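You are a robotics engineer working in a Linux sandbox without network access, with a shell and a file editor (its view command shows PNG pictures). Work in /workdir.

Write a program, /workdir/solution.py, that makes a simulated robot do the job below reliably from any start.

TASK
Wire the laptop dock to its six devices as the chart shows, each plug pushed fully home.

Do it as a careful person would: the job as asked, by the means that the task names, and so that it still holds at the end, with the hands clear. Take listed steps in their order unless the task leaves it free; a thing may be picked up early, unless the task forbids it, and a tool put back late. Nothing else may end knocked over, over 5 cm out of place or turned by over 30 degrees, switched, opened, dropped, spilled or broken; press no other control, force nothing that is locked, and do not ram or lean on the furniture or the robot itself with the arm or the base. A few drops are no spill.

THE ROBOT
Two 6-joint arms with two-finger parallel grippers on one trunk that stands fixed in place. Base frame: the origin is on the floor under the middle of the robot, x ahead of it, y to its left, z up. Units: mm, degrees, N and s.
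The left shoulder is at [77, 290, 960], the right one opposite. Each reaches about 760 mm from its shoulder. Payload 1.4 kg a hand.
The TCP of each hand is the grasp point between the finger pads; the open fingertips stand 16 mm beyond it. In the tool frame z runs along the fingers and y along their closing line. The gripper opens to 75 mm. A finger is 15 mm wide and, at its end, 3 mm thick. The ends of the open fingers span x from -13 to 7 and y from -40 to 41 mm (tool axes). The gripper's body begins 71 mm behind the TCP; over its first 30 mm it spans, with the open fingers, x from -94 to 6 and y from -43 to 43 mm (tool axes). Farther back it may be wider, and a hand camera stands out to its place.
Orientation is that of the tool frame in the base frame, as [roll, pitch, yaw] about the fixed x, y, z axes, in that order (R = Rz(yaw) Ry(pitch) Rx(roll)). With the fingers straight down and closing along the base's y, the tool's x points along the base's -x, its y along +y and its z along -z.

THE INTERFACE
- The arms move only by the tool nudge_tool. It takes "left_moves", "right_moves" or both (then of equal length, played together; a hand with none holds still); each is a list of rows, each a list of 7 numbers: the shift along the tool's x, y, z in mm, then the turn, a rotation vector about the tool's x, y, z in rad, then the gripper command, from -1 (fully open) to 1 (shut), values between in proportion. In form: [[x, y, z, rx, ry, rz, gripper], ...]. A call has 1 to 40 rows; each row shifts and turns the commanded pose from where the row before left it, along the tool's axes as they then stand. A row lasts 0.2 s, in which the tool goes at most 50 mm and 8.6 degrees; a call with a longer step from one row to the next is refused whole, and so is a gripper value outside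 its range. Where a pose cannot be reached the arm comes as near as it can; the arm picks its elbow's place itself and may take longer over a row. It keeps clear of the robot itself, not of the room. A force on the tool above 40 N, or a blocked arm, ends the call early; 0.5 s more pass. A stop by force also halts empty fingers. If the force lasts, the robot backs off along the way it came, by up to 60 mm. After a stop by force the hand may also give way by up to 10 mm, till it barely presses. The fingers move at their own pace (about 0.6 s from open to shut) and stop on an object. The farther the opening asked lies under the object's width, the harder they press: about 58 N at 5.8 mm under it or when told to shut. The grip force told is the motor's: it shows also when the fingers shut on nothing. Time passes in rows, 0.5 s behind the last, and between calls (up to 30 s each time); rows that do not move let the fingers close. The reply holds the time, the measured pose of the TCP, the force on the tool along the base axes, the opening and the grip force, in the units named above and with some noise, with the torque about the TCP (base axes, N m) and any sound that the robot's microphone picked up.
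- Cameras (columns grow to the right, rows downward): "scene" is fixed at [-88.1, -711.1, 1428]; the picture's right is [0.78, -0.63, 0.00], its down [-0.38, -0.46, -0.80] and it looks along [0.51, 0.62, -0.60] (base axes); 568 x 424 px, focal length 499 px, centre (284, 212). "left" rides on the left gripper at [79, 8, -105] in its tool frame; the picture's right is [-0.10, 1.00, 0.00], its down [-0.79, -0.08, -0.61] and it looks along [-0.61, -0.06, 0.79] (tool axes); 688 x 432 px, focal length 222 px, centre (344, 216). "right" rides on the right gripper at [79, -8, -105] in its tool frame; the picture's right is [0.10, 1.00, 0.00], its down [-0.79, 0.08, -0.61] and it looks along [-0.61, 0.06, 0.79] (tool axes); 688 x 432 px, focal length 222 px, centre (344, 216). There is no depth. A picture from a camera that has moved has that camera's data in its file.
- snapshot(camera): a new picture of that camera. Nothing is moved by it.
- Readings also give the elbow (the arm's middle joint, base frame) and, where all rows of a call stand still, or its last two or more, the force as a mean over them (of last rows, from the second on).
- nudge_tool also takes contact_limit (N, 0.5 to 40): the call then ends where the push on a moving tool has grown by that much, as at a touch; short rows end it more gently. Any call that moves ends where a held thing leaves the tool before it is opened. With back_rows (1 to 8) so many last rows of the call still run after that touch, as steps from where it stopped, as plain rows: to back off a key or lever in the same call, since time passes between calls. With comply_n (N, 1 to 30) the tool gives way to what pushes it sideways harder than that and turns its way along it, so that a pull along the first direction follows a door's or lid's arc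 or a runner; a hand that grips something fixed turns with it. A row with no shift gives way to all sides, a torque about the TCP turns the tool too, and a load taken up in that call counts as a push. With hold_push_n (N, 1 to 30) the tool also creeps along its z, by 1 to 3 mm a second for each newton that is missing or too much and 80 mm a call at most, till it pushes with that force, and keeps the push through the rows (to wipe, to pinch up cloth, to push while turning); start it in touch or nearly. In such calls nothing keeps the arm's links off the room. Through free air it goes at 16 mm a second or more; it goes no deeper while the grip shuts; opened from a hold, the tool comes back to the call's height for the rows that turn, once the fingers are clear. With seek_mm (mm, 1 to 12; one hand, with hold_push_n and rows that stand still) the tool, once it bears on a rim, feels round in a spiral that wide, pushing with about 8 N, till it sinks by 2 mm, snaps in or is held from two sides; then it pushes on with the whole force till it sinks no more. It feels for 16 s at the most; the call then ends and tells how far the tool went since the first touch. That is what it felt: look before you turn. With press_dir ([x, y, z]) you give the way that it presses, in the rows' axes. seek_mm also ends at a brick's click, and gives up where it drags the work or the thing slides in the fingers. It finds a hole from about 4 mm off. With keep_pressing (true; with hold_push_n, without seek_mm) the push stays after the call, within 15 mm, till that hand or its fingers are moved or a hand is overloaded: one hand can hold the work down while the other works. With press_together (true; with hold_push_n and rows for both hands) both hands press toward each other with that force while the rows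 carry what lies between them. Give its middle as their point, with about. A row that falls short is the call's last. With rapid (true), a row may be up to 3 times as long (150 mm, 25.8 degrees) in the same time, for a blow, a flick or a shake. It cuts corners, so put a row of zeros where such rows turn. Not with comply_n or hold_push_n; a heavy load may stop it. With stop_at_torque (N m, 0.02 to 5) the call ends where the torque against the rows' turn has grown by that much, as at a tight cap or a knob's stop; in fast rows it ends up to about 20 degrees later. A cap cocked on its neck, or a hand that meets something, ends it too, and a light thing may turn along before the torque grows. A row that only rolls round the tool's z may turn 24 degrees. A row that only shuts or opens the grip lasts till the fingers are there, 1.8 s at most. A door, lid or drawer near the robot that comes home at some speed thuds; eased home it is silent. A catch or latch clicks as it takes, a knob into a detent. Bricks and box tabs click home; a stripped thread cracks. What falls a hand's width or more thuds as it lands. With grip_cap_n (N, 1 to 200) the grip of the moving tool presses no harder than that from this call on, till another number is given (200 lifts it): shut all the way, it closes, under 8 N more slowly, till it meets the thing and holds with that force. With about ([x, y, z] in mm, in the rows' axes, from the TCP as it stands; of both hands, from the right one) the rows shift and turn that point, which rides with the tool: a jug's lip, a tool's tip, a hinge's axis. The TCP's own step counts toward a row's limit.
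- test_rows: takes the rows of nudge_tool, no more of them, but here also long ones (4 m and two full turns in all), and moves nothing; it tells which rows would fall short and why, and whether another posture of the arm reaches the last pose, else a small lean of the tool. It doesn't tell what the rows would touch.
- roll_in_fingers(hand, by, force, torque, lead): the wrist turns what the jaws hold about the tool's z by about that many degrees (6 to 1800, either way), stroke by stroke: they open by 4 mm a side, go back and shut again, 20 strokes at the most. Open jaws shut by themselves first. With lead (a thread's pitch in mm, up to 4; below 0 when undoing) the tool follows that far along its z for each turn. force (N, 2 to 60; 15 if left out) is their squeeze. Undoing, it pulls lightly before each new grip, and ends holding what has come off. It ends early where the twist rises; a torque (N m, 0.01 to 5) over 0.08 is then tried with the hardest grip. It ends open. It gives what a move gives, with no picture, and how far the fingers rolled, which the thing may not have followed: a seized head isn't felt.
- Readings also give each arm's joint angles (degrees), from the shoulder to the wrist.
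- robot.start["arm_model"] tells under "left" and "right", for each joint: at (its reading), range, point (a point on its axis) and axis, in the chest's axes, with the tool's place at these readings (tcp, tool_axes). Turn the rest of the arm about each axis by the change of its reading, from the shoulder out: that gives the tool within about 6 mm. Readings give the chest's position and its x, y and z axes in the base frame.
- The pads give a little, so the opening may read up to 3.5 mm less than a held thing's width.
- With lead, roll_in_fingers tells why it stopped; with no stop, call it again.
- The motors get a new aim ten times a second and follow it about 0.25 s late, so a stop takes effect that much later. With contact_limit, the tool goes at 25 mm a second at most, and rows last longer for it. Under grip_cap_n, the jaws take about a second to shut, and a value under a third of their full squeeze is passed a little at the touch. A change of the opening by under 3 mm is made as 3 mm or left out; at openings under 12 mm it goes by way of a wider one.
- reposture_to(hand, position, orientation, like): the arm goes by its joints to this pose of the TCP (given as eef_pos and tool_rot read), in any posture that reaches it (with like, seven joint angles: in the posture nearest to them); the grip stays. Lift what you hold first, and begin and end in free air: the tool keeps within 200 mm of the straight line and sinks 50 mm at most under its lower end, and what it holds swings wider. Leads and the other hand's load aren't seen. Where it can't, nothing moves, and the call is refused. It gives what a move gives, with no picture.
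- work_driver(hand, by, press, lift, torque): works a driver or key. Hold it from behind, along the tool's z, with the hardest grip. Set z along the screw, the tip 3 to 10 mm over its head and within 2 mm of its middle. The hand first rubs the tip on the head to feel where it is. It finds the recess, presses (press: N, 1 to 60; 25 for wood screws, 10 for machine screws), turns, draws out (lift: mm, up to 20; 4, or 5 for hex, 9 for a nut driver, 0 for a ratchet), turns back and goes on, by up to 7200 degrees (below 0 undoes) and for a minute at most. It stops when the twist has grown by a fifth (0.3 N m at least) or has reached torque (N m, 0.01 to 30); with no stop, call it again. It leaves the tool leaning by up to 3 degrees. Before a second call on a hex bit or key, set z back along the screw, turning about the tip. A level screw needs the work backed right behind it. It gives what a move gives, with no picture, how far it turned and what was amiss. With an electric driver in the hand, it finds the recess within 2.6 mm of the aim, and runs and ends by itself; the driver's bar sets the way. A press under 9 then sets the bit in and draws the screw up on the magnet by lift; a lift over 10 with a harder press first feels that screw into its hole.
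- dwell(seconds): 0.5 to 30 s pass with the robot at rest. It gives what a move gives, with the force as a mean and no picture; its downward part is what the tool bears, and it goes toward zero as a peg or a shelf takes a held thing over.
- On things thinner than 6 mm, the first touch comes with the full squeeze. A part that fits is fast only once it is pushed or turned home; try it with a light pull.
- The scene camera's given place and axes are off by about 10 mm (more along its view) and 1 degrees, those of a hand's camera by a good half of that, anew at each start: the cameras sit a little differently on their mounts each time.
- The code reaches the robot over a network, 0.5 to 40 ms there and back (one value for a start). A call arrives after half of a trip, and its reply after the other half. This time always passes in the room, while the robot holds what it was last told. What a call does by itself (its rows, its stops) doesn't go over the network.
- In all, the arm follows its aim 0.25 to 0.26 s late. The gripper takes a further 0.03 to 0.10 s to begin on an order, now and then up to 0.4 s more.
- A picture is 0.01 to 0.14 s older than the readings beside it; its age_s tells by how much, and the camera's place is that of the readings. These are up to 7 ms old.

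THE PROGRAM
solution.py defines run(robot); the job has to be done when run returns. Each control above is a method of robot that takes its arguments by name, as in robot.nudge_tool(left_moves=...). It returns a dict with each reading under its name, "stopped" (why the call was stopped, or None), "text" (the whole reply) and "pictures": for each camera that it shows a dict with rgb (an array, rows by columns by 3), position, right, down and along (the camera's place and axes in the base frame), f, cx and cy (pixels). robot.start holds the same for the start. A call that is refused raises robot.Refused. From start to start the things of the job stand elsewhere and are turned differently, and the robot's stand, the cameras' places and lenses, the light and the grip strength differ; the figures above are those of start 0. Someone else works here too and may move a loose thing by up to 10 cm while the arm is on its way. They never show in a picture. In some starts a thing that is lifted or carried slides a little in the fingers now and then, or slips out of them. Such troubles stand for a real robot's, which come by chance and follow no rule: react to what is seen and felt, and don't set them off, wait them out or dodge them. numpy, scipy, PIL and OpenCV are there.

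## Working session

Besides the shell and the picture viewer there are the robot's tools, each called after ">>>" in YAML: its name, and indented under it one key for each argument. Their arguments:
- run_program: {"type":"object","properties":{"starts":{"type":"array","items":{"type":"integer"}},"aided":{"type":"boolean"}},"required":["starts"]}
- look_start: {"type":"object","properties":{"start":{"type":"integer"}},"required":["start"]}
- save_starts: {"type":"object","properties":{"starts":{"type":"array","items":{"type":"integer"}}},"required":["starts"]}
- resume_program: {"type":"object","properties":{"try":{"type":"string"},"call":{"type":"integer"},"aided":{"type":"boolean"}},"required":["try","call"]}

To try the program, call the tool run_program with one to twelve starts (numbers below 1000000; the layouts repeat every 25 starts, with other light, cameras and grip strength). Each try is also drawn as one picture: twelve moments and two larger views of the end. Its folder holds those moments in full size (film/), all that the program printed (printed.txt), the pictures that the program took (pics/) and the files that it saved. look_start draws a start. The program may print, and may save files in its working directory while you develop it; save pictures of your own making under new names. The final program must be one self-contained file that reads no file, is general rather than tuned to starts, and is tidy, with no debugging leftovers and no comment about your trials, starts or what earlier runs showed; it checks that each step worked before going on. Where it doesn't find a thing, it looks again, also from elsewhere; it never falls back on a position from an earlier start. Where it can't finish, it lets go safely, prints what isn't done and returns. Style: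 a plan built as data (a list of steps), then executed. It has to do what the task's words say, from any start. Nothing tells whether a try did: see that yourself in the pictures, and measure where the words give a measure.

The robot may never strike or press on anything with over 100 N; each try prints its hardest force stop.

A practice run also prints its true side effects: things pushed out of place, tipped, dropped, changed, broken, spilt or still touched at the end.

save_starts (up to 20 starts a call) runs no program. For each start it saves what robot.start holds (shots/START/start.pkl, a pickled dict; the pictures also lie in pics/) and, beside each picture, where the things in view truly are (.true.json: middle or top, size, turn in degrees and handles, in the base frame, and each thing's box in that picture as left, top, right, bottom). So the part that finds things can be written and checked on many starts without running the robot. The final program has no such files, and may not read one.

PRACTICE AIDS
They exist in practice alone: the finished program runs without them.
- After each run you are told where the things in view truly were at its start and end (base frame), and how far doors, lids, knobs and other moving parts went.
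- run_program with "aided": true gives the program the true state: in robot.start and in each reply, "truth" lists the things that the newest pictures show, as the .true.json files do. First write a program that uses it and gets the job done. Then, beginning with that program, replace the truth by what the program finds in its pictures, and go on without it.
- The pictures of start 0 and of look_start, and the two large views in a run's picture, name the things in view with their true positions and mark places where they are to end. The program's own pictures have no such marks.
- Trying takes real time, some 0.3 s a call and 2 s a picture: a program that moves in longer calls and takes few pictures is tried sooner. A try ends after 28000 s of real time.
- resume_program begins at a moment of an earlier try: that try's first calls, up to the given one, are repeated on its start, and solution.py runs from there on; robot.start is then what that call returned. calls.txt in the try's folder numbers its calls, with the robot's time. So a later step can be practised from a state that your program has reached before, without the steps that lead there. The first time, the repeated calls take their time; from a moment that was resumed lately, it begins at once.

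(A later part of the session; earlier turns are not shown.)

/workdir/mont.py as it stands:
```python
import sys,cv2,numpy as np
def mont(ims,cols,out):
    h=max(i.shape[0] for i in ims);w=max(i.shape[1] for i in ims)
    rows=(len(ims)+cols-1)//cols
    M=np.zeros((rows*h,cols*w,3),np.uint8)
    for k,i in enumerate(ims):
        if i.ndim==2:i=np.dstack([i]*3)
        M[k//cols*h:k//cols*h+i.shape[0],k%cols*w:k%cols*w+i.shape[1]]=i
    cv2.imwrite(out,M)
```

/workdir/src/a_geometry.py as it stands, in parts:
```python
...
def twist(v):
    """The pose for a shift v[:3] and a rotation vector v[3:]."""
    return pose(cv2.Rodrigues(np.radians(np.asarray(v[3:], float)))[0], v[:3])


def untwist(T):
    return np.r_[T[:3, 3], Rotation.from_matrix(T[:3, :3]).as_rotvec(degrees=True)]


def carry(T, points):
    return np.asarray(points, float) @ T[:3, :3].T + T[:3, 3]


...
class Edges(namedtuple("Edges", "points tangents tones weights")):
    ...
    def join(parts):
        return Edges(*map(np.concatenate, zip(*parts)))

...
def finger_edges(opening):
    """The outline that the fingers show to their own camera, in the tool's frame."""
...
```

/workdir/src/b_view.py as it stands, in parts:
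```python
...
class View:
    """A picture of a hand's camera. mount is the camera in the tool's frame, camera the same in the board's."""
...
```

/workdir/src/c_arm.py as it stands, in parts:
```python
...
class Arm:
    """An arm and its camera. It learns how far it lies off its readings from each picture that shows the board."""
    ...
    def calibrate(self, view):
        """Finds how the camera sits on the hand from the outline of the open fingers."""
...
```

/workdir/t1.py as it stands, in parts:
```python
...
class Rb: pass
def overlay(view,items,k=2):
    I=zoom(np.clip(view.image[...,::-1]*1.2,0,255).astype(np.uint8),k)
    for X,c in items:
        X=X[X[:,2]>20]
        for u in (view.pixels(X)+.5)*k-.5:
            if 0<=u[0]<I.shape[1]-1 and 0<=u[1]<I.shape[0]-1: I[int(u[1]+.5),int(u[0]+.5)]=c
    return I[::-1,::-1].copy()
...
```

```bash
cd /workdir && ls && cat build.py && cat src/a_geometry.py
```

```text
ba.pkl
ba.py
ba2.pkl
ba2.py
base.py
board.py
build.py
core.py
dev.py
dl.py
dl2.py
e1.py
e2.py
e3.py
fg.pkl
fg.py
kin.py
mont.py
pics
pl1.py
pl2.py
runs
shots
solution.py
src
start0
t1.py
v
vis0.py
vis1.py
import sys,glob
src=''.join(open(f).read() for f in sorted(glob.glob('/workdir/src/*.py')))
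open('/workdir/core.py','w').write(src.rstrip()+'\n')
open('/workdir/solution.py','w').write(src.rstrip()+'\n'+''.join('\n\n'+open(f).read() for f in sys.argv[1:]))
"""Wires the laptop dock to its six devices.

Lengths are in mm and angles in degrees. Poses are 4 x 4 matrices in the board's frame: the origin lies on the
table under the middle of the dock's front, x points into the devices, y to the left and z up. A plug's frame has
its origin where the nose leaves the body, x along the nose and z up.
"""
from collections import namedtuple

import cv2
import numpy as np
from numpy.linalg import inv, norm
from scipy.spatial.transform import Rotation

# ---------------------------------------------------------------------------------------------- the things

Device = namedtuple("Device", "y width depth height colour")
DEVICES = {
    "power supply": Device(355.0, 68.0, 104.0, 54.0, (45, 45, 45)),
    "router": Device(272.0, 80.0, 83.0, 49.0, (225, 222, 208)),
    "backup drive": Device(184.8, 77.5, 110.0, 49.3, (52, 74, 140)),
    "dock": Device(0.0, 276.0, 114.5, 50.0, (82, 85, 88)),
    "card reader": Device(-185.0, 70.0, 70.0, 49.0, (175, 175, 172)),
    "screen": Device(-269.7, 83.0, 93.0, 49.0, (52, 54, 57)),
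    "speaker": Device(-354.0, 70.0, 75.0, 56.0, (160, 45, 45)),
}
PLANK = np.array([(0, -402, 0), (130, 402, 16.4)])
SOLIDS = np.array([[(0, d.y - d.width / 2, 0), (d.depth, d.y + d.width / 2, d.height)] for d in DEVICES.values()]
                  + [PLANK, [(54, -103, 46), (98, 103, 59)], [(48, -352, 78), (70, -188, 190)]], float)
SOCKET_Z, BEZEL_X, BEZEL_SIZE = 29.5, -0.3, (26.7, 18.7)
WOOD, TABLE, BEZEL = np.array([(75, 55, 30), (130, 130, 115), (108, 106, 98)], float)

# The wiring chart, with each lead's plug body (length, width, height), nose length, socket hole and colouring.
Lead = namedtuple("Lead", "dock_y device body nose hole round tone")
LEADS = {
    "black": Lead(112.5, "power supply", (27.0, 11.0, 11.0), 9.0, (6.4, 6.4), True, (-0.5, -0.5, -0.4)),
    "yellow": Lead(67.5, "router", (24.0, 13.6, 11.8), 13.0, (13.1, 9.3), False, (0.5, 0.3, -0.8)),
    "blue": Lead(22.5, "backup drive", (24.0, 15.8, 8.8), 10.0, (13.5, 5.9), False, (-0.6, -0.2, 0.8)),
    "white": Lead(-22.5, "card reader", (23.0, 11.8, 7.8), 7.0, (10.0, 3.9), False, (0.35, 0.35, 0.5)),
    "red": Lead(-67.5, "screen", (26.0, 20.6, 10.6), 10.0, (15.2, 5.8), False, (0.8, -0.5, -0.3)),
    "green": Lead(-112.5, "speaker", (23.5, 10.0, 10.0), 14.0, (4.3, 4.3), True, (-0.7, 1.0, -0.35)),
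}
DARK = (-0.33, -0.33, -0.33)


def socket_y(colour, end):
    return LEADS[colour].dock_y if end == "dock" else DEVICES[end].y


def socket_pose(colour, end):
    """The pose of a plug that is fully home."""
    return pose(at=(BEZEL_X, socket_y(colour, end), SOCKET_Z))


# ---------------------------------------------------------------------------------------------- geometry

def pose(turn=None, at=(0, 0, 0)):
    T = np.eye(4)
    T[:3, 3] = at
    if turn is not None:
        T[:3, :3] = turn
    return T


def placed(at, heading=0.0, pitch=0.0, roll=0.0):
    return pose(Rotation.from_euler("xyz", (roll, pitch, heading), degrees=True).as_matrix(), at)


def heading_of(T):
    return np.degrees(np.arctan2(T[1, 0], T[0, 0]))


def wrap(angle):
    return (angle + 180) % 360 - 180


def twist(v):
    """The pose for a shift v[:3] and a rotation vector v[3:]."""
    return pose(cv2.Rodrigues(np.radians(np.asarray(v[3:], float)))[0], v[:3])


def untwist(T):
    return np.r_[T[:3, 3], Rotation.from_matrix(T[:3, :3]).as_rotvec(degrees=True)]


def carry(T, points):
    return np.asarray(points, float) @ T[:3, :3].T + T[:3, 3]


def carry_many(T, twists, points):
    """The points as T @ twist(v) places them, for each v of the twists."""
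    turns = Rotation.from_rotvec(twists[:, 3:], degrees=True).as_matrix()
    return carry(T, points @ turns.transpose(0, 2, 1) + twists[:, None, :3])


def shifted(T, by):
    return pose(at=by) @ T


def spread(*sigmas):
    return np.diag(np.square(np.array(sigmas, float)))


def section(width, height, is_round):
    """The corners (y, z) of a round or a rounded cross-section."""
    if is_round:
        a = np.arange(20) * np.pi / 10
        return np.c_[np.cos(a), np.sin(a)] * width / 2
    a = (np.arange(4)[:, None] + (0, 0.5, 1)).ravel() * np.pi / 2
    corners = np.repeat([(1, 1), (-1, 1), (-1, -1), (1, -1)], 3, axis=0) * (width / 2 - 1, height / 2 - 1)
    return corners + np.c_[np.cos(a), np.sin(a)]


def prism(x0, x1, corners):
    return np.vstack([np.c_[np.full(len(corners), x), corners] for x in (x0, x1)])


def grid(*axes):
    return np.stack(np.meshgrid(*axes, indexing="ij"), -1).reshape(-1, len(axes)).astype(float)


# ---------------------------------------------------------------------------------------------- edge models

class Edges(namedtuple("Edges", "points tangents tones weights")):
    """Points on edges. Seen along its tangent, an edge has more of its tone on the left than on the right."""

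    @staticmethod
    def line(a, b, tone, step, weight=1.0):
        a, b = np.array(a, float), np.array(b, float)
        n = max(1, round(norm(b - a) / step))
        points = a + (b - a) * ((np.arange(n) + 0.5) / n)[:, None]
        return Edges(points, np.tile((b - a) / norm(b - a), (n, 1)), np.tile(tone, (n, 1)), np.full(n, weight))

    @staticmethod
    def join(parts):
        return Edges(*map(np.concatenate, zip(*parts)))

    def only(self, keep):
        return Edges(*(column[keep] for column in self))

    def carried(self, T):
        return self._replace(points=carry(T, self.points), tangents=self.tangents @ T[:3, :3].T)


def contrast(inner, outer):
    step = np.subtract(inner, outer)
    return step / norm(step)


def board_edges():
    """The edges of the plank, the devices and the sockets, and the normal of the face that each belongs to."""
    fronts = [Edges.line((0, PLANK[1, 1], 0), (0, PLANK[0, 1], 0), contrast(WOOD, TABLE), 6, 0.5)]
    tops = []
    for d in DEVICES.values():
        left, right, low, top = d.y + d.width / 2, d.y - d.width / 2, PLANK[1, 2], d.height
        lit, shaded = np.array(d.colour, float), np.array(d.colour) * 0.56
        rim = contrast(lit, (100, 95, 80))
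        fronts += [Edges.line((0, left - 2, low), (0, right + 2, low), contrast(shaded, WOOD), 6),
                   Edges.line((0, right + 2, top), (0, left - 2, top), contrast(shaded, lit), 6, 0.3)]
        tops += [Edges.line((d.depth - 3, left, top), (3, left, top), rim, 6, 0.4),
                 Edges.line((3, right, top), (d.depth - 3, right, top), rim, 6, 0.4),
                 Edges.line((d.depth, right + 2, top), (d.depth, left - 2, top), rim, 6, 0.3)]
    for colour, lead in LEADS.items():
        for end in ("dock", lead.device):
            centre, face = socket_pose(colour, end)[:3, 3], np.array(DEVICES[end].colour) * 0.56
            frames = [(lead.hole, lead.round, contrast((35, 35, 33), BEZEL), 2.5)]
            if norm(BEZEL - face) > 50:
                frames.append((BEZEL_SIZE, False, contrast(BEZEL, face), 3))
            for size, is_round, tone, step in frames:
                if is_round:
                    ring = prism(0, 0, section(*size, True))[:20] + centre
                    sides = [(ring[i + 1], ring[i]) for i in range(0, 19, 2)]
                else:
                    ring = np.array([(0, 1, 1), (0, 1, -1), (0, -1, -1), (0, -1, 1)]) * (0, *size) / 2 + centre
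                    sides = [(a + (b - a) / norm(b - a), b - (b - a) / norm(b - a))
                             for a, b in zip(ring, np.roll(ring, -1, 0))]
                fronts += [Edges.line(a, b, tone, step) for a, b in sides]
    fronts, tops = Edges.join(fronts), Edges.join(tops)
    return Edges.join([fronts, tops]), np.repeat([(-1, 0, 0), (0, 0, 1)], [len(fronts[0]), len(tops[0])], axis=0)


def board_patches():
    """Points scattered over the board's faces and the table before it, with their colours."""
    rng = np.random.default_rng(0)
    faces = [(PLANK[0], (0, *PLANK[1, 1:]), 400, WOOD), ((-22, -420, 0), (-3, 420, 0), 300, TABLE)]
    for d in DEVICES.values():
        left, right = d.y + d.width / 2, d.y - d.width / 2
        faces += [((0, right, PLANK[1, 2]), (0, left, d.height), 1.2 * d.width, np.array(d.colour) * 0.56),
                  ((0, right, d.height), (50, left, d.height), 0.6 * d.width, d.colour)]
    points = np.vstack([rng.uniform(low, high, (int(n), 3)) for low, high, n, _ in faces])
    colours = np.vstack([np.tile(colour, (int(n), 1)) for _, _, n, colour in faces]).astype(float)
    sockets = [socket_y(colour, end) for colour, lead in LEADS.items() for end in ("dock", lead.device)]
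    colours[(points[:, 0] == 0) & (abs(points[:, 1:2] - sockets).min(1) < BEZEL_SIZE[0] / 2)
            & (abs(points[:, 2] - SOCKET_Z) < BEZEL_SIZE[1] / 2)] = BEZEL
    return points, colours


def finger_edges(opening):
    """The outline that the fingers show to their own camera, in the tool's frame."""
    corners = np.array([(5.2, 20.8, -42.9), (5.2, 7.46, -11.05), (5.1, 2.65, 16.36), (4.6, 0, 16.0),
                        (-8.0, -0.04, 15.26), (-37.5, 1.24, -19.0)]) + (0, opening / 2, 0)
    lines = []
    for chain in (corners, corners[::-1] * (1, -1, 1)):
        for a, b in zip(chain, chain[1:]):
            lines.append(Edges.line(b + 0.1 * (a - b), a + 0.1 * (b - a), DARK, 2))
    return Edges.join(lines)


def behind_solids(points, eye):
    rays = (eye - points) / norm(eye - points, axis=1)[:, None] + 1e-9
    a = (SOLIDS[:, 0] + 0.7 - points[:, None]) / rays[:, None]
    b = (SOLIDS[:, 1] - 0.7 - points[:, None]) / rays[:, None]
    enter, leave = np.minimum(a, b).max(2), np.maximum(a, b).min(2)
    return ((leave > enter) & (leave > 1)).any(1)


BOARD_EDGES, BOARD_FACES = board_edges()
PATCH_POINTS, PATCH_COLOURS = board_patches()
```

```bash
cd /workdir && cat src/b_view.py && cat src/c_arm.py && cat t1.py && cat dev.py
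```

```text
# ---------------------------------------------------------------------------------------------- pictures

Fit = namedtuple("Fit", "twist cov share count")


def search(score, cov, tries=200, rounds=8):
    """The twist with the best score under a prior of this covariance (cross-entropy method)."""
    rng = np.random.default_rng(0)
    mean, root, info = np.zeros(6), np.linalg.cholesky(cov), inv(cov)
    for _ in range(rounds):
        twists = mean + rng.standard_normal((tries, 6)) @ root.T
        twists[0] = mean
        scores = score(twists)
        best = twists[np.argsort(0.002 * ((twists @ info) * twists).sum(1) - scores)[:tries // 8]]
        root = np.linalg.cholesky(0.7 * (best - mean).T @ (best - mean) / len(best) + 0.1 * root @ root.T)
        mean = best.mean(0)
    return mean, scores.max()


def hues(colours):
    root = np.sqrt(colours)
    return np.stack([root.mean(-1), 1.5 * (root[..., 0] - root[..., 1]), 1.5 * (root[..., 2] - root[..., 1])], -1)


class View:
    """A picture of a hand's camera. mount is the camera in the tool's frame, camera the same in the board's."""

    def __init__(self, picture, mount, opening):
        self.image = cv2.GaussianBlur(np.asarray(picture["rgb"], np.float32), (0, 0), 0.6)
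        self.image *= 120 / np.percentile(self.image[::4, ::4, 1], 70)
        self.f, self.centre = picture["f"], np.array([picture["cx"], picture["cy"]]) - 0.5
        self.mount, self.opening, self.camera, self.located = mount, opening, None, False
        self.hidden = np.ones(self.image.shape[:2], np.uint8)
        self.hidden[3:-3, 3:-3] = 0
        self.hide(inv(mount), grid((26, -94), (-52, 52), (-56, -100)))
        finger = np.array([(6, -0.7, 17.5), (-9, -0.7, 17), (6, 4, 17.5), (-9, 4, 17), (-72, 0, -55), (-72, 20, -55),
                           (14, -0.7, -55), (14, 30, -55), (6, 35, -66)]) + (0, opening / 2, 0)
        for side in (1, -1):
            self.hide(inv(mount), finger * (1, side, 1))

    def pixels(self, points):
        return points[..., :2] / np.maximum(points[..., 2:], 1) * self.f + self.centre

    def hide(self, T, corners):
        hull = cv2.convexHull(np.rint(self.pixels(carry(T, corners))).astype(np.int32))
        cv2.fillConvexPoly(self.hidden, hull, 1)

    def free(self, pixels):
        x, y = np.moveaxis(np.clip(pixels + 0.5, 0, np.array(self.hidden.shape[::-1]) - 1).astype(int), -1, 0)
        return self.hidden[y, x] == 0

    def sample(self, pixels, image=None):
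        flat = pixels.reshape(-1, pixels.shape[-2], 2).astype(np.float32)
        values = cv2.remap(self.image if image is None else image, flat[..., 0], flat[..., 1], cv2.INTER_LINEAR,
                           borderMode=cv2.BORDER_REPLICATE)
        return values.reshape(*pixels.shape[:-1], -1)

    def project(self, T, edges):
        """The edges' pixels, their directions there and the normals that point away from their tone."""
        at = self.pixels(carry(T, edges.points))
        along = self.pixels(carry(T, edges.points + 0.2 * edges.tangents)) - at
        along /= norm(along, axis=1)[:, None] + 1e-9
        return at, along, along[:, ::-1] * (-1, 1)

    def measure(self, T, edges, reach):
        """For each edge point: its normal, where along it the picture has that edge, and how clearly."""
        at, along, normal = self.project(T, edges)
        steps = np.arange(-reach - 1, reach + 1.01, 0.5)
        across = at[:, None] + normal[:, None] * steps[:, None]
        profile = sum(self.sample(across + k * along[:, None]) for k in (-1, 0, 1)) / 3
        slope, steps = ((profile[:, :-2] - profile[:, 2:]) * edges.tones[:, None]).sum(2), steps[1:-1]
        inner = slope[:, 1:-1]
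        peaks = (inner >= slope[:, 2:]) & (inner > slope[:, :-2]) & (inner > 0)
        scores = peaks * np.sqrt(abs(inner)) * np.exp(-(steps[1:-1] / reach) ** 2)
        rows, best = np.arange(len(at)), scores.argmax(1) + 1
        a, b, c = (slope[rows, best + k] for k in (-1, 0, 1))
        found = scores.max(1) > 0
        offset = found * (steps[best] + 0.25 * (a - c) / np.minimum(a - 2 * b + c, -1e-6))
        return normal, (normal * at).sum(1) + offset, found * np.clip((b - 2) / 8, 0, 1)

    def fit(self, T, edges, cov, start=np.zeros(6), reaches=(3, 2, 1.5)):
        """The twist that lays edges, given in the frame T (in the camera's), on those of the picture."""
        v, info = np.array(start, float), inv(cov)
        for reach in reaches:
            normal, target, clear = self.measure(T @ twist(v), edges, reach)
            for _ in range(4):
                trials = v + 0.01 * np.eye(7, 6, -1)
                misses = (self.pixels(carry_many(T, trials, edges.points)) * normal).sum(2) - target
                miss, slopes = misses[0], (misses[1:] - misses[0]) / 0.01
                weighted = slopes * (2 * clear * edges.weights / (1 + (miss / (0.3 * reach)) ** 2) ** 2)
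                cov = inv(weighted @ slopes.T + info)
                v -= cov @ (weighted @ miss + info @ v)
        hits = edges.weights * (clear > 0.2) * (abs(miss) < 0.8)
        return Fit(v, cov, hits.sum() / edges.weights.sum(), hits.sum())

    def search_outline(self, T, edges, cov, **effort):
        """A coarse twist for an outline of one tone."""
        normal = self.project(T, edges)[2]
        image = cv2.GaussianBlur(self.image @ np.float32(edges.tones[0]), (0, 0), 1.0)

        def score(twists):
            at = self.pixels(carry_many(T, twists, edges.points))
            return np.tanh((self.sample(at - 2 * normal, image) - self.sample(at + 2 * normal, image)) / 25).mean((1, 2))
        return search(score, cov, **effort)

    def search_board(self, to_camera, cov, blur, **effort):
        """A coarse twist of the board about the camera, from the colours of its faces."""
        points = carry(to_camera, PATCH_POINTS)
        seen = ((points[:, 2] > 30) & (abs(self.pixels(points) - self.centre) < 1.15 * self.centre).all(1)
                & ~behind_solids(PATCH_POINTS, inv(to_camera)[:3, 3]))
        if seen.sum() < 150:
            return np.zeros(6), 0.0
        keep = np.flatnonzero(seen)[::1 + seen.sum() // 900]
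        points, wanted = points[keep], hues(PATCH_COLOURS[keep])
        image = hues(cv2.GaussianBlur(self.image, (0, 0), blur)).astype(np.float32)

        def score(twists):
            at = self.pixels(carry_many(pose(), twists, points))
            free = self.free(at)[..., None]
            count = free.sum(1, keepdims=True) + 1e-6
            a, b = ((c - (c * free).sum(1, keepdims=True) / count) * free for c in (self.sample(at, image), wanted))
            likeness = (a * b).sum((1, 2)) / np.sqrt((a * a).sum((1, 2)) * (b * b).sum((1, 2)) + 1e-6)
            return likeness * np.minimum(1, count.ravel() / (0.4 * len(points)))
        return search(score, cov, **effort)

    def fit_board(self, to_camera, cov, start=np.zeros(6), reaches=(3, 2, 1.5)):
        """The exact twist of the board about the camera; None if too little of the board is in sight."""
        now = twist(start) @ to_camera
        eye, points = inv(now)[:3, 3], carry(now, BOARD_EDGES.points)
        facing = ((eye - BOARD_EDGES.points) * BOARD_FACES).sum(1) / norm(points, axis=1)
        seen = ((points[:, 2] > 30) & (facing > 0.12) & self.free(self.pixels(points))
                & ~behind_solids(BOARD_EDGES.points, eye))
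        if seen.sum() < 60:
            return None
        size = np.clip(self.f / norm(points, axis=1) * np.sqrt(abs(facing)), 0, 1)
        edges = BOARD_EDGES._replace(weights=BOARD_EDGES.weights * size).only(seen).carried(to_camera)
        return self.fit(pose(), edges, cov, start, reaches)

    def plug_outline(self, T, colour):
        """The visible outline of a plug's body at the pose T (in the camera's frame), in the plug's frame."""
        lead = LEADS[colour]
        length = lead.body[0]
        corners = prism(-length, 0, section(*lead.body[1:], lead.round))
        ring = corners[cv2.convexHull(self.pixels(carry(T, corners)).astype(np.float32), returnPoints=False)[::-1, 0]]
        edges = Edges.join([Edges.line(a, b, lead.tone, 1.2, min(1.0, norm(b - a) / 1.2))
                            for a, b in zip(ring, np.roll(ring, -1, 0))])
        at = self.pixels(carry(T, edges.points))
        boot = cv2.convexHull(self.pixels(carry(T, prism(-length - 25, -length, section(7, 7, True)))).astype(np.float32))
        off_boot = np.array([cv2.pointPolygonTest(boot, (float(x), float(y)), True) < -1.5 for x, y in at])
        return edges.only(off_boot & self.free(at))


# ---------------------------------------------------------------------------------------------- the arms

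JOINTS = [0, 1, 3, 4, 5, 6]
FRICTION = np.array([0.25, 0.8, 0.6, 0.4, 0.45, 0.3])  # how far each joint trails its aim
FULL_OPENING = 75.0
# The spread of an arm's errors: joint zeros, place of the base, seat of the camera, sag of three joints.
ERROR_SPREAD = spread(1, 1, 1.5, 3, 2.5, 2.5, 15, 15, 15, 1, 1, 1, 0.4, 0.4, 0.4, 0.6, 0.4, 0.4)
BOARD_GUESS, BOARD_SPREAD = (540, -40, 740), (60, 80, 5)  # x, y and heading of a board within the arms' reach


class Stuck(Exception):
    """A step didn't work."""


class Arm:
    """An arm and its camera. It learns how far it lies off its readings from each picture that shows the board."""

    def __init__(self, robot, side):
        self.robot, self.side, self.sign = robot, side, 1 if side == "left" else -1
        model = robot.start["arm_model"][side]
        chest = pose(np.array(robot.start["chest axes"]).T, robot.start["chest position"])
        self.rest, self.limits = np.array(model["at"])[JOINTS], np.array(model["range"])[JOINTS]
        self.pivots = carry(chest, model["point"])[JOINTS]
        self.axes = np.array(model["axis"])[JOINTS] @ chest[:3, :3].T
        self.axes /= norm(self.axes, axis=1)[:, None]
        self.rest_tool = chest @ pose(Rotation.from_matrix(np.array(model["tool_axes"]).T).as_matrix(), model["tcp"])
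        self.to_board, self.errors, self.doubt = inv(pose(at=BOARD_GUESS)), np.zeros(18), ERROR_SPREAD.copy()
        self.local, self.local_q = pose(), self.rest
        self.read(robot.start)
        self.aim, self.grip, self.bias = self.q.copy(), -1.0, np.zeros(6)
        picture = robot.start["pictures"][side]
        axes = Rotation.from_matrix(np.array([picture[k] for k in ("right", "down", "along")]).T).as_matrix()
        self.mount = inv(self.forward(self.q)[0]) @ pose(axes, picture["position"])

    # -- kinematics

    def forward(self, q):
        """The tool in the robot's base frame and its Jacobian, per degree."""
        T, pivots, axes = pose(), np.empty((6, 3)), np.empty((6, 3))
        for i, angle in enumerate(np.radians(q - self.rest)):
            pivots[i], axes[i] = carry(T, self.pivots[i]), T[:3, :3] @ self.axes[i]
            turn = cv2.Rodrigues(self.axes[i] * angle)[0]
            T = T @ pose(turn, self.pivots[i] - turn @ self.pivots[i])
        T = T @ self.rest_tool
        return T, np.vstack([np.radians(np.cross(axes, T[:3, 3] - pivots).T), axes.T])

    def model(self, q, errors):
        """The tool in the board's frame for these readings, and its Jacobian in that frame."""
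        T, J = self.forward(q)
        lever = (J[2] - np.radians(120) * np.cross(J[3:].T, T[:3, 2])[:, 2]) / np.radians(400)
        T, J = self.forward(q + errors[:6] + lever * np.r_[0, errors[15:], 0, 0])
        turn = self.to_board[:3, :3]
        return self.to_board @ shifted(T, errors[6:9]) @ twist(errors[9:15]), np.vstack([turn @ J[:3], turn @ J[3:]])

    def placing(self, q):
        T, J = self.model(q, self.errors)
        return (T @ self.local if abs(q - self.local_q).max() < 12 else T), J

    @staticmethod
    def invert(place, goal, q):
        for _ in range(25):
            T, J = place(q)
            miss = np.r_[goal[:3, 3] - T[:3, 3], untwist(goal @ inv(T))[3:]]
            if abs(miss).max() < 0.01:
                return q
            step = np.linalg.solve(J.T @ J + 1e-4 * np.eye(6), J.T @ miss)
            q = q + step * min(1, 25 / abs(step).max())
        return None

    def solve(self, goal, near=None):
        """The readings at which the tool is at the goal; None if it is out of reach."""
        q = self.invert(self.placing, goal, self.q if near is None else near)
        if q is None or q[2] < 14 or (q < self.limits[:, 0] + 3).any() or (q > self.limits[:, 1] - 3).any():
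            return None
        return q

    @property
    def tool(self):
        return self.placing(self.q)[0]

    def read(self, reply):
        rough = np.array(reply[self.side + "_joint angles"])[JOINTS]
        turn = Rotation.from_euler("xyz", reply[self.side + "_tool_rot"], degrees=True).as_matrix()
        T, J = self.forward(rough)
        miss = np.r_[reply[self.side + "_eef_pos"] - T[:3, 3], untwist(pose(turn) @ inv(T))[3:]]
        weighted = J.T / np.array([0.1, 0.1, 0.1, 0.05, 0.05, 0.05]) ** 2
        self.q = rough + np.linalg.solve(weighted @ J + np.eye(6) / 0.06 ** 2, weighted @ miss)
        self.opening = reply[self.side + "_gripper_width"]
        self.force = self.to_board[:3, :3] @ reply[self.side + "_ft_force"]
        self.reply = reply

    # -- motion

    def set_opening(self, opening):
        self.grip = float(np.clip(1 - 2 * opening / FULL_OPENING, -1, 1))

    def play(self, aims, **options):
        """Runs through joint aims, one a row. Returns why it stopped early, or None."""
        for first in range(0, len(aims), 40):
            rows, last = [], self.forward(self.aim)[0]
            for aim in aims[first:first + 40]:
                T = self.forward(aim)[0]
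                step = untwist(inv(last) @ T)
                rows.append([*map(float, step[:3]), *map(float, np.radians(step[3:])), self.grip])
                last = T
            self.read(self.robot.nudge_tool(**{self.side + "_moves": rows}, **options))
            self.aim = aim
            if self.reply["stopped"]:
                self.aim = self.q.copy()
                return self.reply["stopped"]
        return None

    def route(self, goals, speed, q=None):
        """Joint readings along straight lines through the goals; None if a point is out of reach."""
        q = self.q if q is None else q
        route, here = [], self.placing(q)[0]
        for goal in goals:
            shift, turn = goal[:3, 3] - here[:3, 3], untwist(goal @ inv(here))[3:]
            count = int(max(norm(shift) / speed, norm(turn) / 7)) + 1
            for part in np.arange(1, count + 1) / count:
                q = self.solve(pose(twist(np.r_[0, 0, 0, part * turn])[:3, :3] @ here[:3, :3],
                                    here[:3, 3] + part * shift), q)
                if q is None:
                    return None
                route.append(q)
            here = goal
        return route

    def move(self, *goals, speed=30, settle=0):
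        """Moves through the goals. To settle, it ends with a dying shake that frees the joints of their friction."""
        route = self.route(goals, speed)
        if route is None:
            raise Stuck("out of the %s arm's reach" % self.side)
        aims = [q + self.bias + FRICTION * np.clip((q - before) / 0.3, -1, 1) for before, q in zip([self.q] + route, route)]
        if settle:
            sizes = np.linspace(1.9, 0.7, settle) * (-1) ** np.arange(settle)
            aims = aims[:-1] + [route[-1] + self.bias + FRICTION * SHAKE * size for size in sizes]
            aims.append(route[-1] + self.bias)
        stopped = self.play(aims)
        if stopped:
            raise Stuck(stopped)
        if settle:
            self.bias += 0.4 * np.clip(route[-1] - self.q, -0.5, 0.5)

    def open_to(self, opening, **options):
        self.set_opening(opening)
        self.play([self.aim] * 2, **options)

    # -- sight

    def snapshot(self):
        view = View(self.robot.snapshot(camera=self.side)["pictures"][self.side], self.mount, self.opening)
        view.camera = self.tool @ self.mount
        return view

    def calibrate(self, view):
        """Finds how the camera sits on the hand from the outline of the open fingers."""
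        to_camera, edges = inv(self.mount), finger_edges(view.opening)
        cov = spread(6, 4, 6, 0.4, 0.4, 0.4)
        start, _ = view.search_outline(to_camera, edges, cov, tries=600, rounds=12)
        fit = view.fit(to_camera, edges, cov, start, (4, 3, 2, 1.5))
        if fit.share < 0.6:
            return False
        self.mount = inv(to_camera @ twist(fit.twist))
        return True

    def locate(self, view, learn=True, loose=1.0):
        """Finds the camera's pose from the board in its picture, and learns the arm's errors from that."""
        camera = self.model(self.q, self.errors)[0] @ self.mount
        slopes = np.array([untwist(inv(self.model(self.q, self.errors + 0.01 * unit)[0] @ self.mount) @ camera)
                           for unit in np.eye(18)]).T / 0.01
        cov = slopes @ self.doubt @ slopes.T + spread(0.8, 0.8, 0.8, 0.25, 0.25, 0.25) * loose ** 2
        to_camera, unsure = inv(camera), np.sqrt(np.trace(cov[3:, 3:]) + np.trace(cov[:3, :3]) / 10)
        fit = None if unsure > 1.5 else view.fit_board(to_camera, cov, untwist(inv(view.camera) @ camera), (4, 3, 2, 1.5))
        if fit is None or fit.share < 0.6:
            effort = dict(blur=3, tries=1500, rounds=12) if unsure > 10 else dict(blur=1.5)
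            start, likeness = view.search_board(to_camera, 2 * cov, **effort)
            if likeness > 0.5:
                second = view.fit_board(to_camera, cov, start, (6, 4, 3, 2, 1.5))
                if second is not None and (fit is None or second.count > fit.count):
                    fit = second
        view.fit_of_board = fit
        if fit is None or fit.share < 0.45 or fit.count < 25:
            return False
        view.camera, view.located = camera @ inv(twist(fit.twist)), True
        if learn:
            gain = self.doubt @ slopes.T @ inv(cov)
            self.errors = self.errors + gain @ fit.twist
            self.doubt = self.doubt - gain @ (cov - fit.cov) @ gain.T + 2e-4 * ERROR_SPREAD
            self.local = inv(self.model(self.q, self.errors)[0]) @ view.camera @ inv(self.mount)
            self.local_q = self.q
        return True

    def look(self, **options):
        view = self.snapshot()
        self.locate(view, **options)
        return view

    def find_board(self, view):
        """Finds the board anywhere before the robot and makes it the arm's frame."""
        self.errors, self.doubt, self.local = np.zeros(18), ERROR_SPREAD.copy(), pose()
        self.doubt[[6, 7, 0], [6, 7, 0]] += np.square(BOARD_SPREAD)
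        if not self.locate(view):
            return False
        self.to_board = view.camera @ inv(self.forward(self.q)[0] @ self.mount)
        seen = view.camera
        self.errors, self.doubt, self.local = np.zeros(18), ERROR_SPREAD.copy(), pose()
        tool, read = seen @ inv(self.mount), self.forward(self.q)[0]
        self.to_board = placed((0, 0, 0), wrap(heading_of(tool) - heading_of(read)))
        self.to_board[:3, 3] = np.r_[(tool[:3, 3] - carry(self.to_board, read[:3, 3]))[:2], -BOARD_GUESS[2]]
        self.doubt[[6, 7, 0], [6, 7, 0]] *= 3
        return self.locate(view)


SHAKE = np.array([1, 1, -1, 1, 1, 1])


from dev import *
from core import *
import time,sys
class Rb: pass
def overlay(view,items,k=2):
    I=zoom(np.clip(view.image[...,::-1]*1.2,0,255).astype(np.uint8),k)
    for X,c in items:
        X=X[X[:,2]>20]
        for u in (view.pixels(X)+.5)*k-.5:
            if 0<=u[0]<I.shape[1]-1 and 0<=u[1]<I.shape[0]-1: I[int(u[1]+.5),int(u[0]+.5)]=c
    return I[::-1,::-1].copy()
if __name__=='__main__':
  V,vs=pickle.load(open('fg.pkl','rb'))
  for i in range(25):
    r=Rb();r.start=pickle.load(open(f'shots/{i}/start.pkl','rb'));o=[]
    for j,side in enumerate(('left','right')):
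        A=Arm(r,side);M0=A.mount;t=time.time();ok=A.calibrate(View(r.start['pictures'][side],A.mount,A.opening));d=untwist(M0@inv(A.mount))-vs[2*i+j]
        v=View(r.start['pictures'][side],A.mount,A.opening);v.camera=A.tool@A.mount;f=A.find_board(v);B=inv(A.to_board);fit=v.fit_of_board
        o.append('%s %.1f %s B(%.0f %.0f %.1f) %s %.1fs'%(ok,norm(d[:3]),f,B[0,3],B[1,3],heading_of(B),fit and '%.2f/%.0f'%(fit.share,fit.count),time.time()-t))
    print(i,' | '.join(o))
import pickle, numpy as np, cv2, glob, json
from mont import mont
from scipy.spatial.transform import Rotation as Rot
np.set_printoptions(precision=2, suppress=True, linewidth=200)
def zoom(i,k): return cv2.resize(np.ascontiguousarray(i),None,fx=k,fy=k,interpolation=cv2.INTER_CUBIC)
def loadlog(n):
    return pickle.load(open(glob.glob(f'/workdir/runs/{n:03d}_*/log.pkl')[0],'rb'))
def plot(series,W=600,H=300,title='',eq=False):
    I=np.full((H,W,3),255,np.uint8);xs=np.concatenate([np.asarray(s[0],float) for s in series]);ys=np.concatenate([np.asarray(s[1],float) for s in series])
    x0,x1,y0,y1=xs.min(),xs.max()+1e-9,ys.min(),ys.max()+1e-9
    f=lambda x,y:(int(40+(x-x0)/(x1-x0)*(W-50)),int(H-20-(y-y0)/(y1-y0)*(H-40)))
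    for t in np.linspace(0,1,5):
        y=y0+t*(y1-y0);cv2.line(I,f(x0,y),f(x1,y),(230,)*3);cv2.putText(I,'%.2f'%y,(0,f(x0,y)[1]),0,.35,(0,0,0));x=x0+t*(x1-x0);cv2.putText(I,'%.2f'%x,(f(x,y0)[0]-15,H-4),0,.35,(0,0,0))
    if y0<0<y1: cv2.line(I,f(x0,0),f(x1,0),(150,)*3)
    cols=[(200,0,0),(0,0,220),(0,150,0),(0,150,200),(150,0,150),(0,0,0)]
    for k,s in enumerate(series):
        P=[f(a,b) for a,b in zip(s[0],s[1])]
        for p in P: cv2.circle(I,p,2,cols[k%6],-1)
        if len(s)<3: cv2.polylines(I,[np.array(P)],False,cols[k%6])
    cv2.putText(I,title,(50,14),0,.5,(0,0,0));return I
```

```bash
cd /workdir && sed -i 's/lines.append(Edges.line(b + 0.1 \* (a - b), a + 0.1 \* (b - a), DARK, 2))/lines.append(Edges.line(a + 0.1 * (b - a), b + 0.1 * (a - b), DARK, 2))/' src/a_geometry.py && python3 build.py && cat > t2.py <<'E'
from t1 import *
V,vs=pickle.load(open('fg.pkl','rb'))
for i in range(25):
    r=Rb();r.start=pickle.load(open(f'shots/{i}/start.pkl','rb'));o=[]
    for j,side in enumerate(('left','right')):
        A=Arm(r,side);M0=A.mount;t=time.time();ok=A.calibrate(View(r.start['pictures'][side],A.mount,A.opening));d=untwist(M0@inv(A.mount))-vs[2*i+j]
        o.append('%s %s %.1fs'%(ok,d,time.time()-t))
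    print(i,' | '.join(o))
E
python3 t2.py
```

```text
0 True [ 0.21 -1.03  0.15 -0.27  0.   -0.46] 0.0s | True [-0.45 -1.17 -0.29 -0.01 -0.01  0.11] 0.0s
1 True [-0.12 -0.3   0.09  0.13 -0.17  0.19] 0.0s | True [-1.12 -0.33 -0.36  0.15  0.3   0.13] 0.0s
2 True [ 0.43  0.52  0.39 -0.09  0.37 -0.25] 0.0s | True [ 1.29  0.85 -0.31 -0.01  0.02  0.17] 0.0s
3 True [-0.2   0.26  0.3   0.01  0.    0.  ] 0.0s | True [-0.18  1.17 -0.14 -0.06 -0.04  0.12] 0.0s
4 True [-0.32  0.41  0.06  0.14 -0.01 -0.02] 0.0s | True [-0.69  0.85 -0.23 -0.05 -0.08 -0.03] 0.0s
5 True [-0.35 -0.17  0.27  0.07 -0.04 -0.02] 0.0s | True [-0.93 -0.32 -0.11 -0.06 -0.16 -0.02] 0.0s
6 True [-0.52 -0.61  0.51  0.2   0.12 -0.08] 0.0s | True [-1.3   0.55 -0.36  0.02 -0.02  0.1 ] 0.0s
7 True [ 0.36 -0.53  0.05 -0.16 -0.09 -0.24] 0.0s | True [ 0.27 -0.74 -0.34 -0.12 -0.11  0.03] 0.0s
8 True [-0.07 -0.61  0.73 -0.04 -0.08 -0.08] 0.0s | True [ 0.06 -1.13 -0.35 -0.02  0.02  0.12] 0.0s
9 True [-0.85 -0.3   0.04  0.01 -0.17 -0.19] 0.0s | True [-1.11 -0.01 -0.71 -0.05 -0.31  0.  ] 0.0s
10 True [-1.26  0.03  1.06  0.03  0.14  0.06] 0.0s | True [-1.2   0.45 -0.25 -0.01  0.1   0.25] 0.0s
11 True [ 0.22 -0.12  0.47 -0.05 -0.11 -0.12] 0.0s | True [ 0.69 -0.84 -0.45 -0.09 -0.03 -0.01] 0.0s
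12 True [-0.52  0.29  0.24  0.08 -0.04 -0.04] 0.0s | True [-0.14  1.31 -0.38 -0.08  0.11 -0.15] 0.0s
13 True [ 0.04 -0.36  0.37 -0.01 -0.07 -0.1 ] 0.0s | True [-0.45 -0.59 -0.47 -0.01 -0.01  0.33] 0.0s
14 True [-0.34  0.32  0.51  0.01  0.1  -0.12] 0.0s | True [-0.07  0.6  -0.31  0.07 -0.11  0.16] 0.0s
15 True [ 0.61 -0.44  0.43  0.12 -0.01 -0.02] 0.0s | True [ 1.12 -0.85 -0.31 -0.05 -0.02  0.01] 0.0s
16 True [-0.29 -0.43  0.48  0.13  0.11  0.01] 0.0s | True [-0.43  0.26 -0.18 -0.01 -0.07  0.04] 0.0s
17 True [-0.33 -0.42  0.3   0.11 -0.03 -0.01] 0.0s | True [-0.54 -0.51 -0.38 -0.08 -0.03 -0.03] 0.0s
18 True [ 0.06  0.23  0.81  0.08  0.02 -0.07] 0.0s | True [ 0.75  0.77 -0.67 -0.05 -0.09 -0.08] 0.0s
19 True [-0.44  0.24  0.47  0.04 -0.11 -0.01] 0.0s | True [-0.41  1.23 -0.83 -0.07 -0.18 -0.07] 0.0s
20 True [-0.39 -0.25  0.4   0.14  0.11  0.03] 0.0s | True [-0.46  0.85 -0.33  0.01  0.05  0.1 ] 0.0s
21 True [ 0.26 -0.41  0.13 -0.08  0.04 -0.23] 0.0s | True [ 0.26 -0.52 -0.11  0.15  0.34  0.12] 0.0s
22 True [ 0.39 -0.31  0.49  0.07 -0.14  0.05] 0.0s | True [-0.01 -1.05 -0.49 -0.16 -0.24 -0.01] 0.0s
23 True [ 0.31  0.57  0.63  0.06 -0.03  0.04] 0.0s | True [ 0.69  1.4  -0.37 -0.01 -0.02  0.09] 0.0s
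24 True [0.4  0.11 0.51 0.09 0.01 0.06] 0.0s | True [  6.65  -3.48 -10.9    0.21   0.06  -0.08] 0.0s
```

```bash
cd /workdir && cat > t2.py <<'E'
from t1 import *
V,vs=pickle.load(open('fg.pkl','rb'))
ims=[]
for i,j in ((24,1),(10,0)):
    r=Rb();r.start=pickle.load(open(f'shots/{i}/start.pkl','rb'));side=('left','right')[j]
    A=Arm(r,side);M0=A.mount;v=View(r.start['pictures'][side],A.mount,A.opening);ok=A.calibrate(v);print(untwist(M0@inv(A.mount)),vs[2*i+j])
    E=finger_edges(A.opening)
    I=overlay(v,[(carry(inv(A.mount),E.points),(0,255,0)),(carry(inv(M0)@twist(vs[2*i+j]),E.points),(0,0,255))],2)
    ims.append(I[:560,200:1180])
cv2.imwrite('v/a.png',cv2.resize(np.vstack(ims),None,fx=.8,fy=.8,interpolation=cv2.INTER_AREA))
E
python3 t2.py
```

```text
[12.23 -8.92 -6.17  0.12  0.26  0.04] [ 5.59 -5.44  4.73 -0.09  0.2   0.13]
[-13.2   -4.28   6.91  -0.27  -0.26   0.1 ] [-11.94  -4.31   5.85  -0.3   -0.39   0.04]
```

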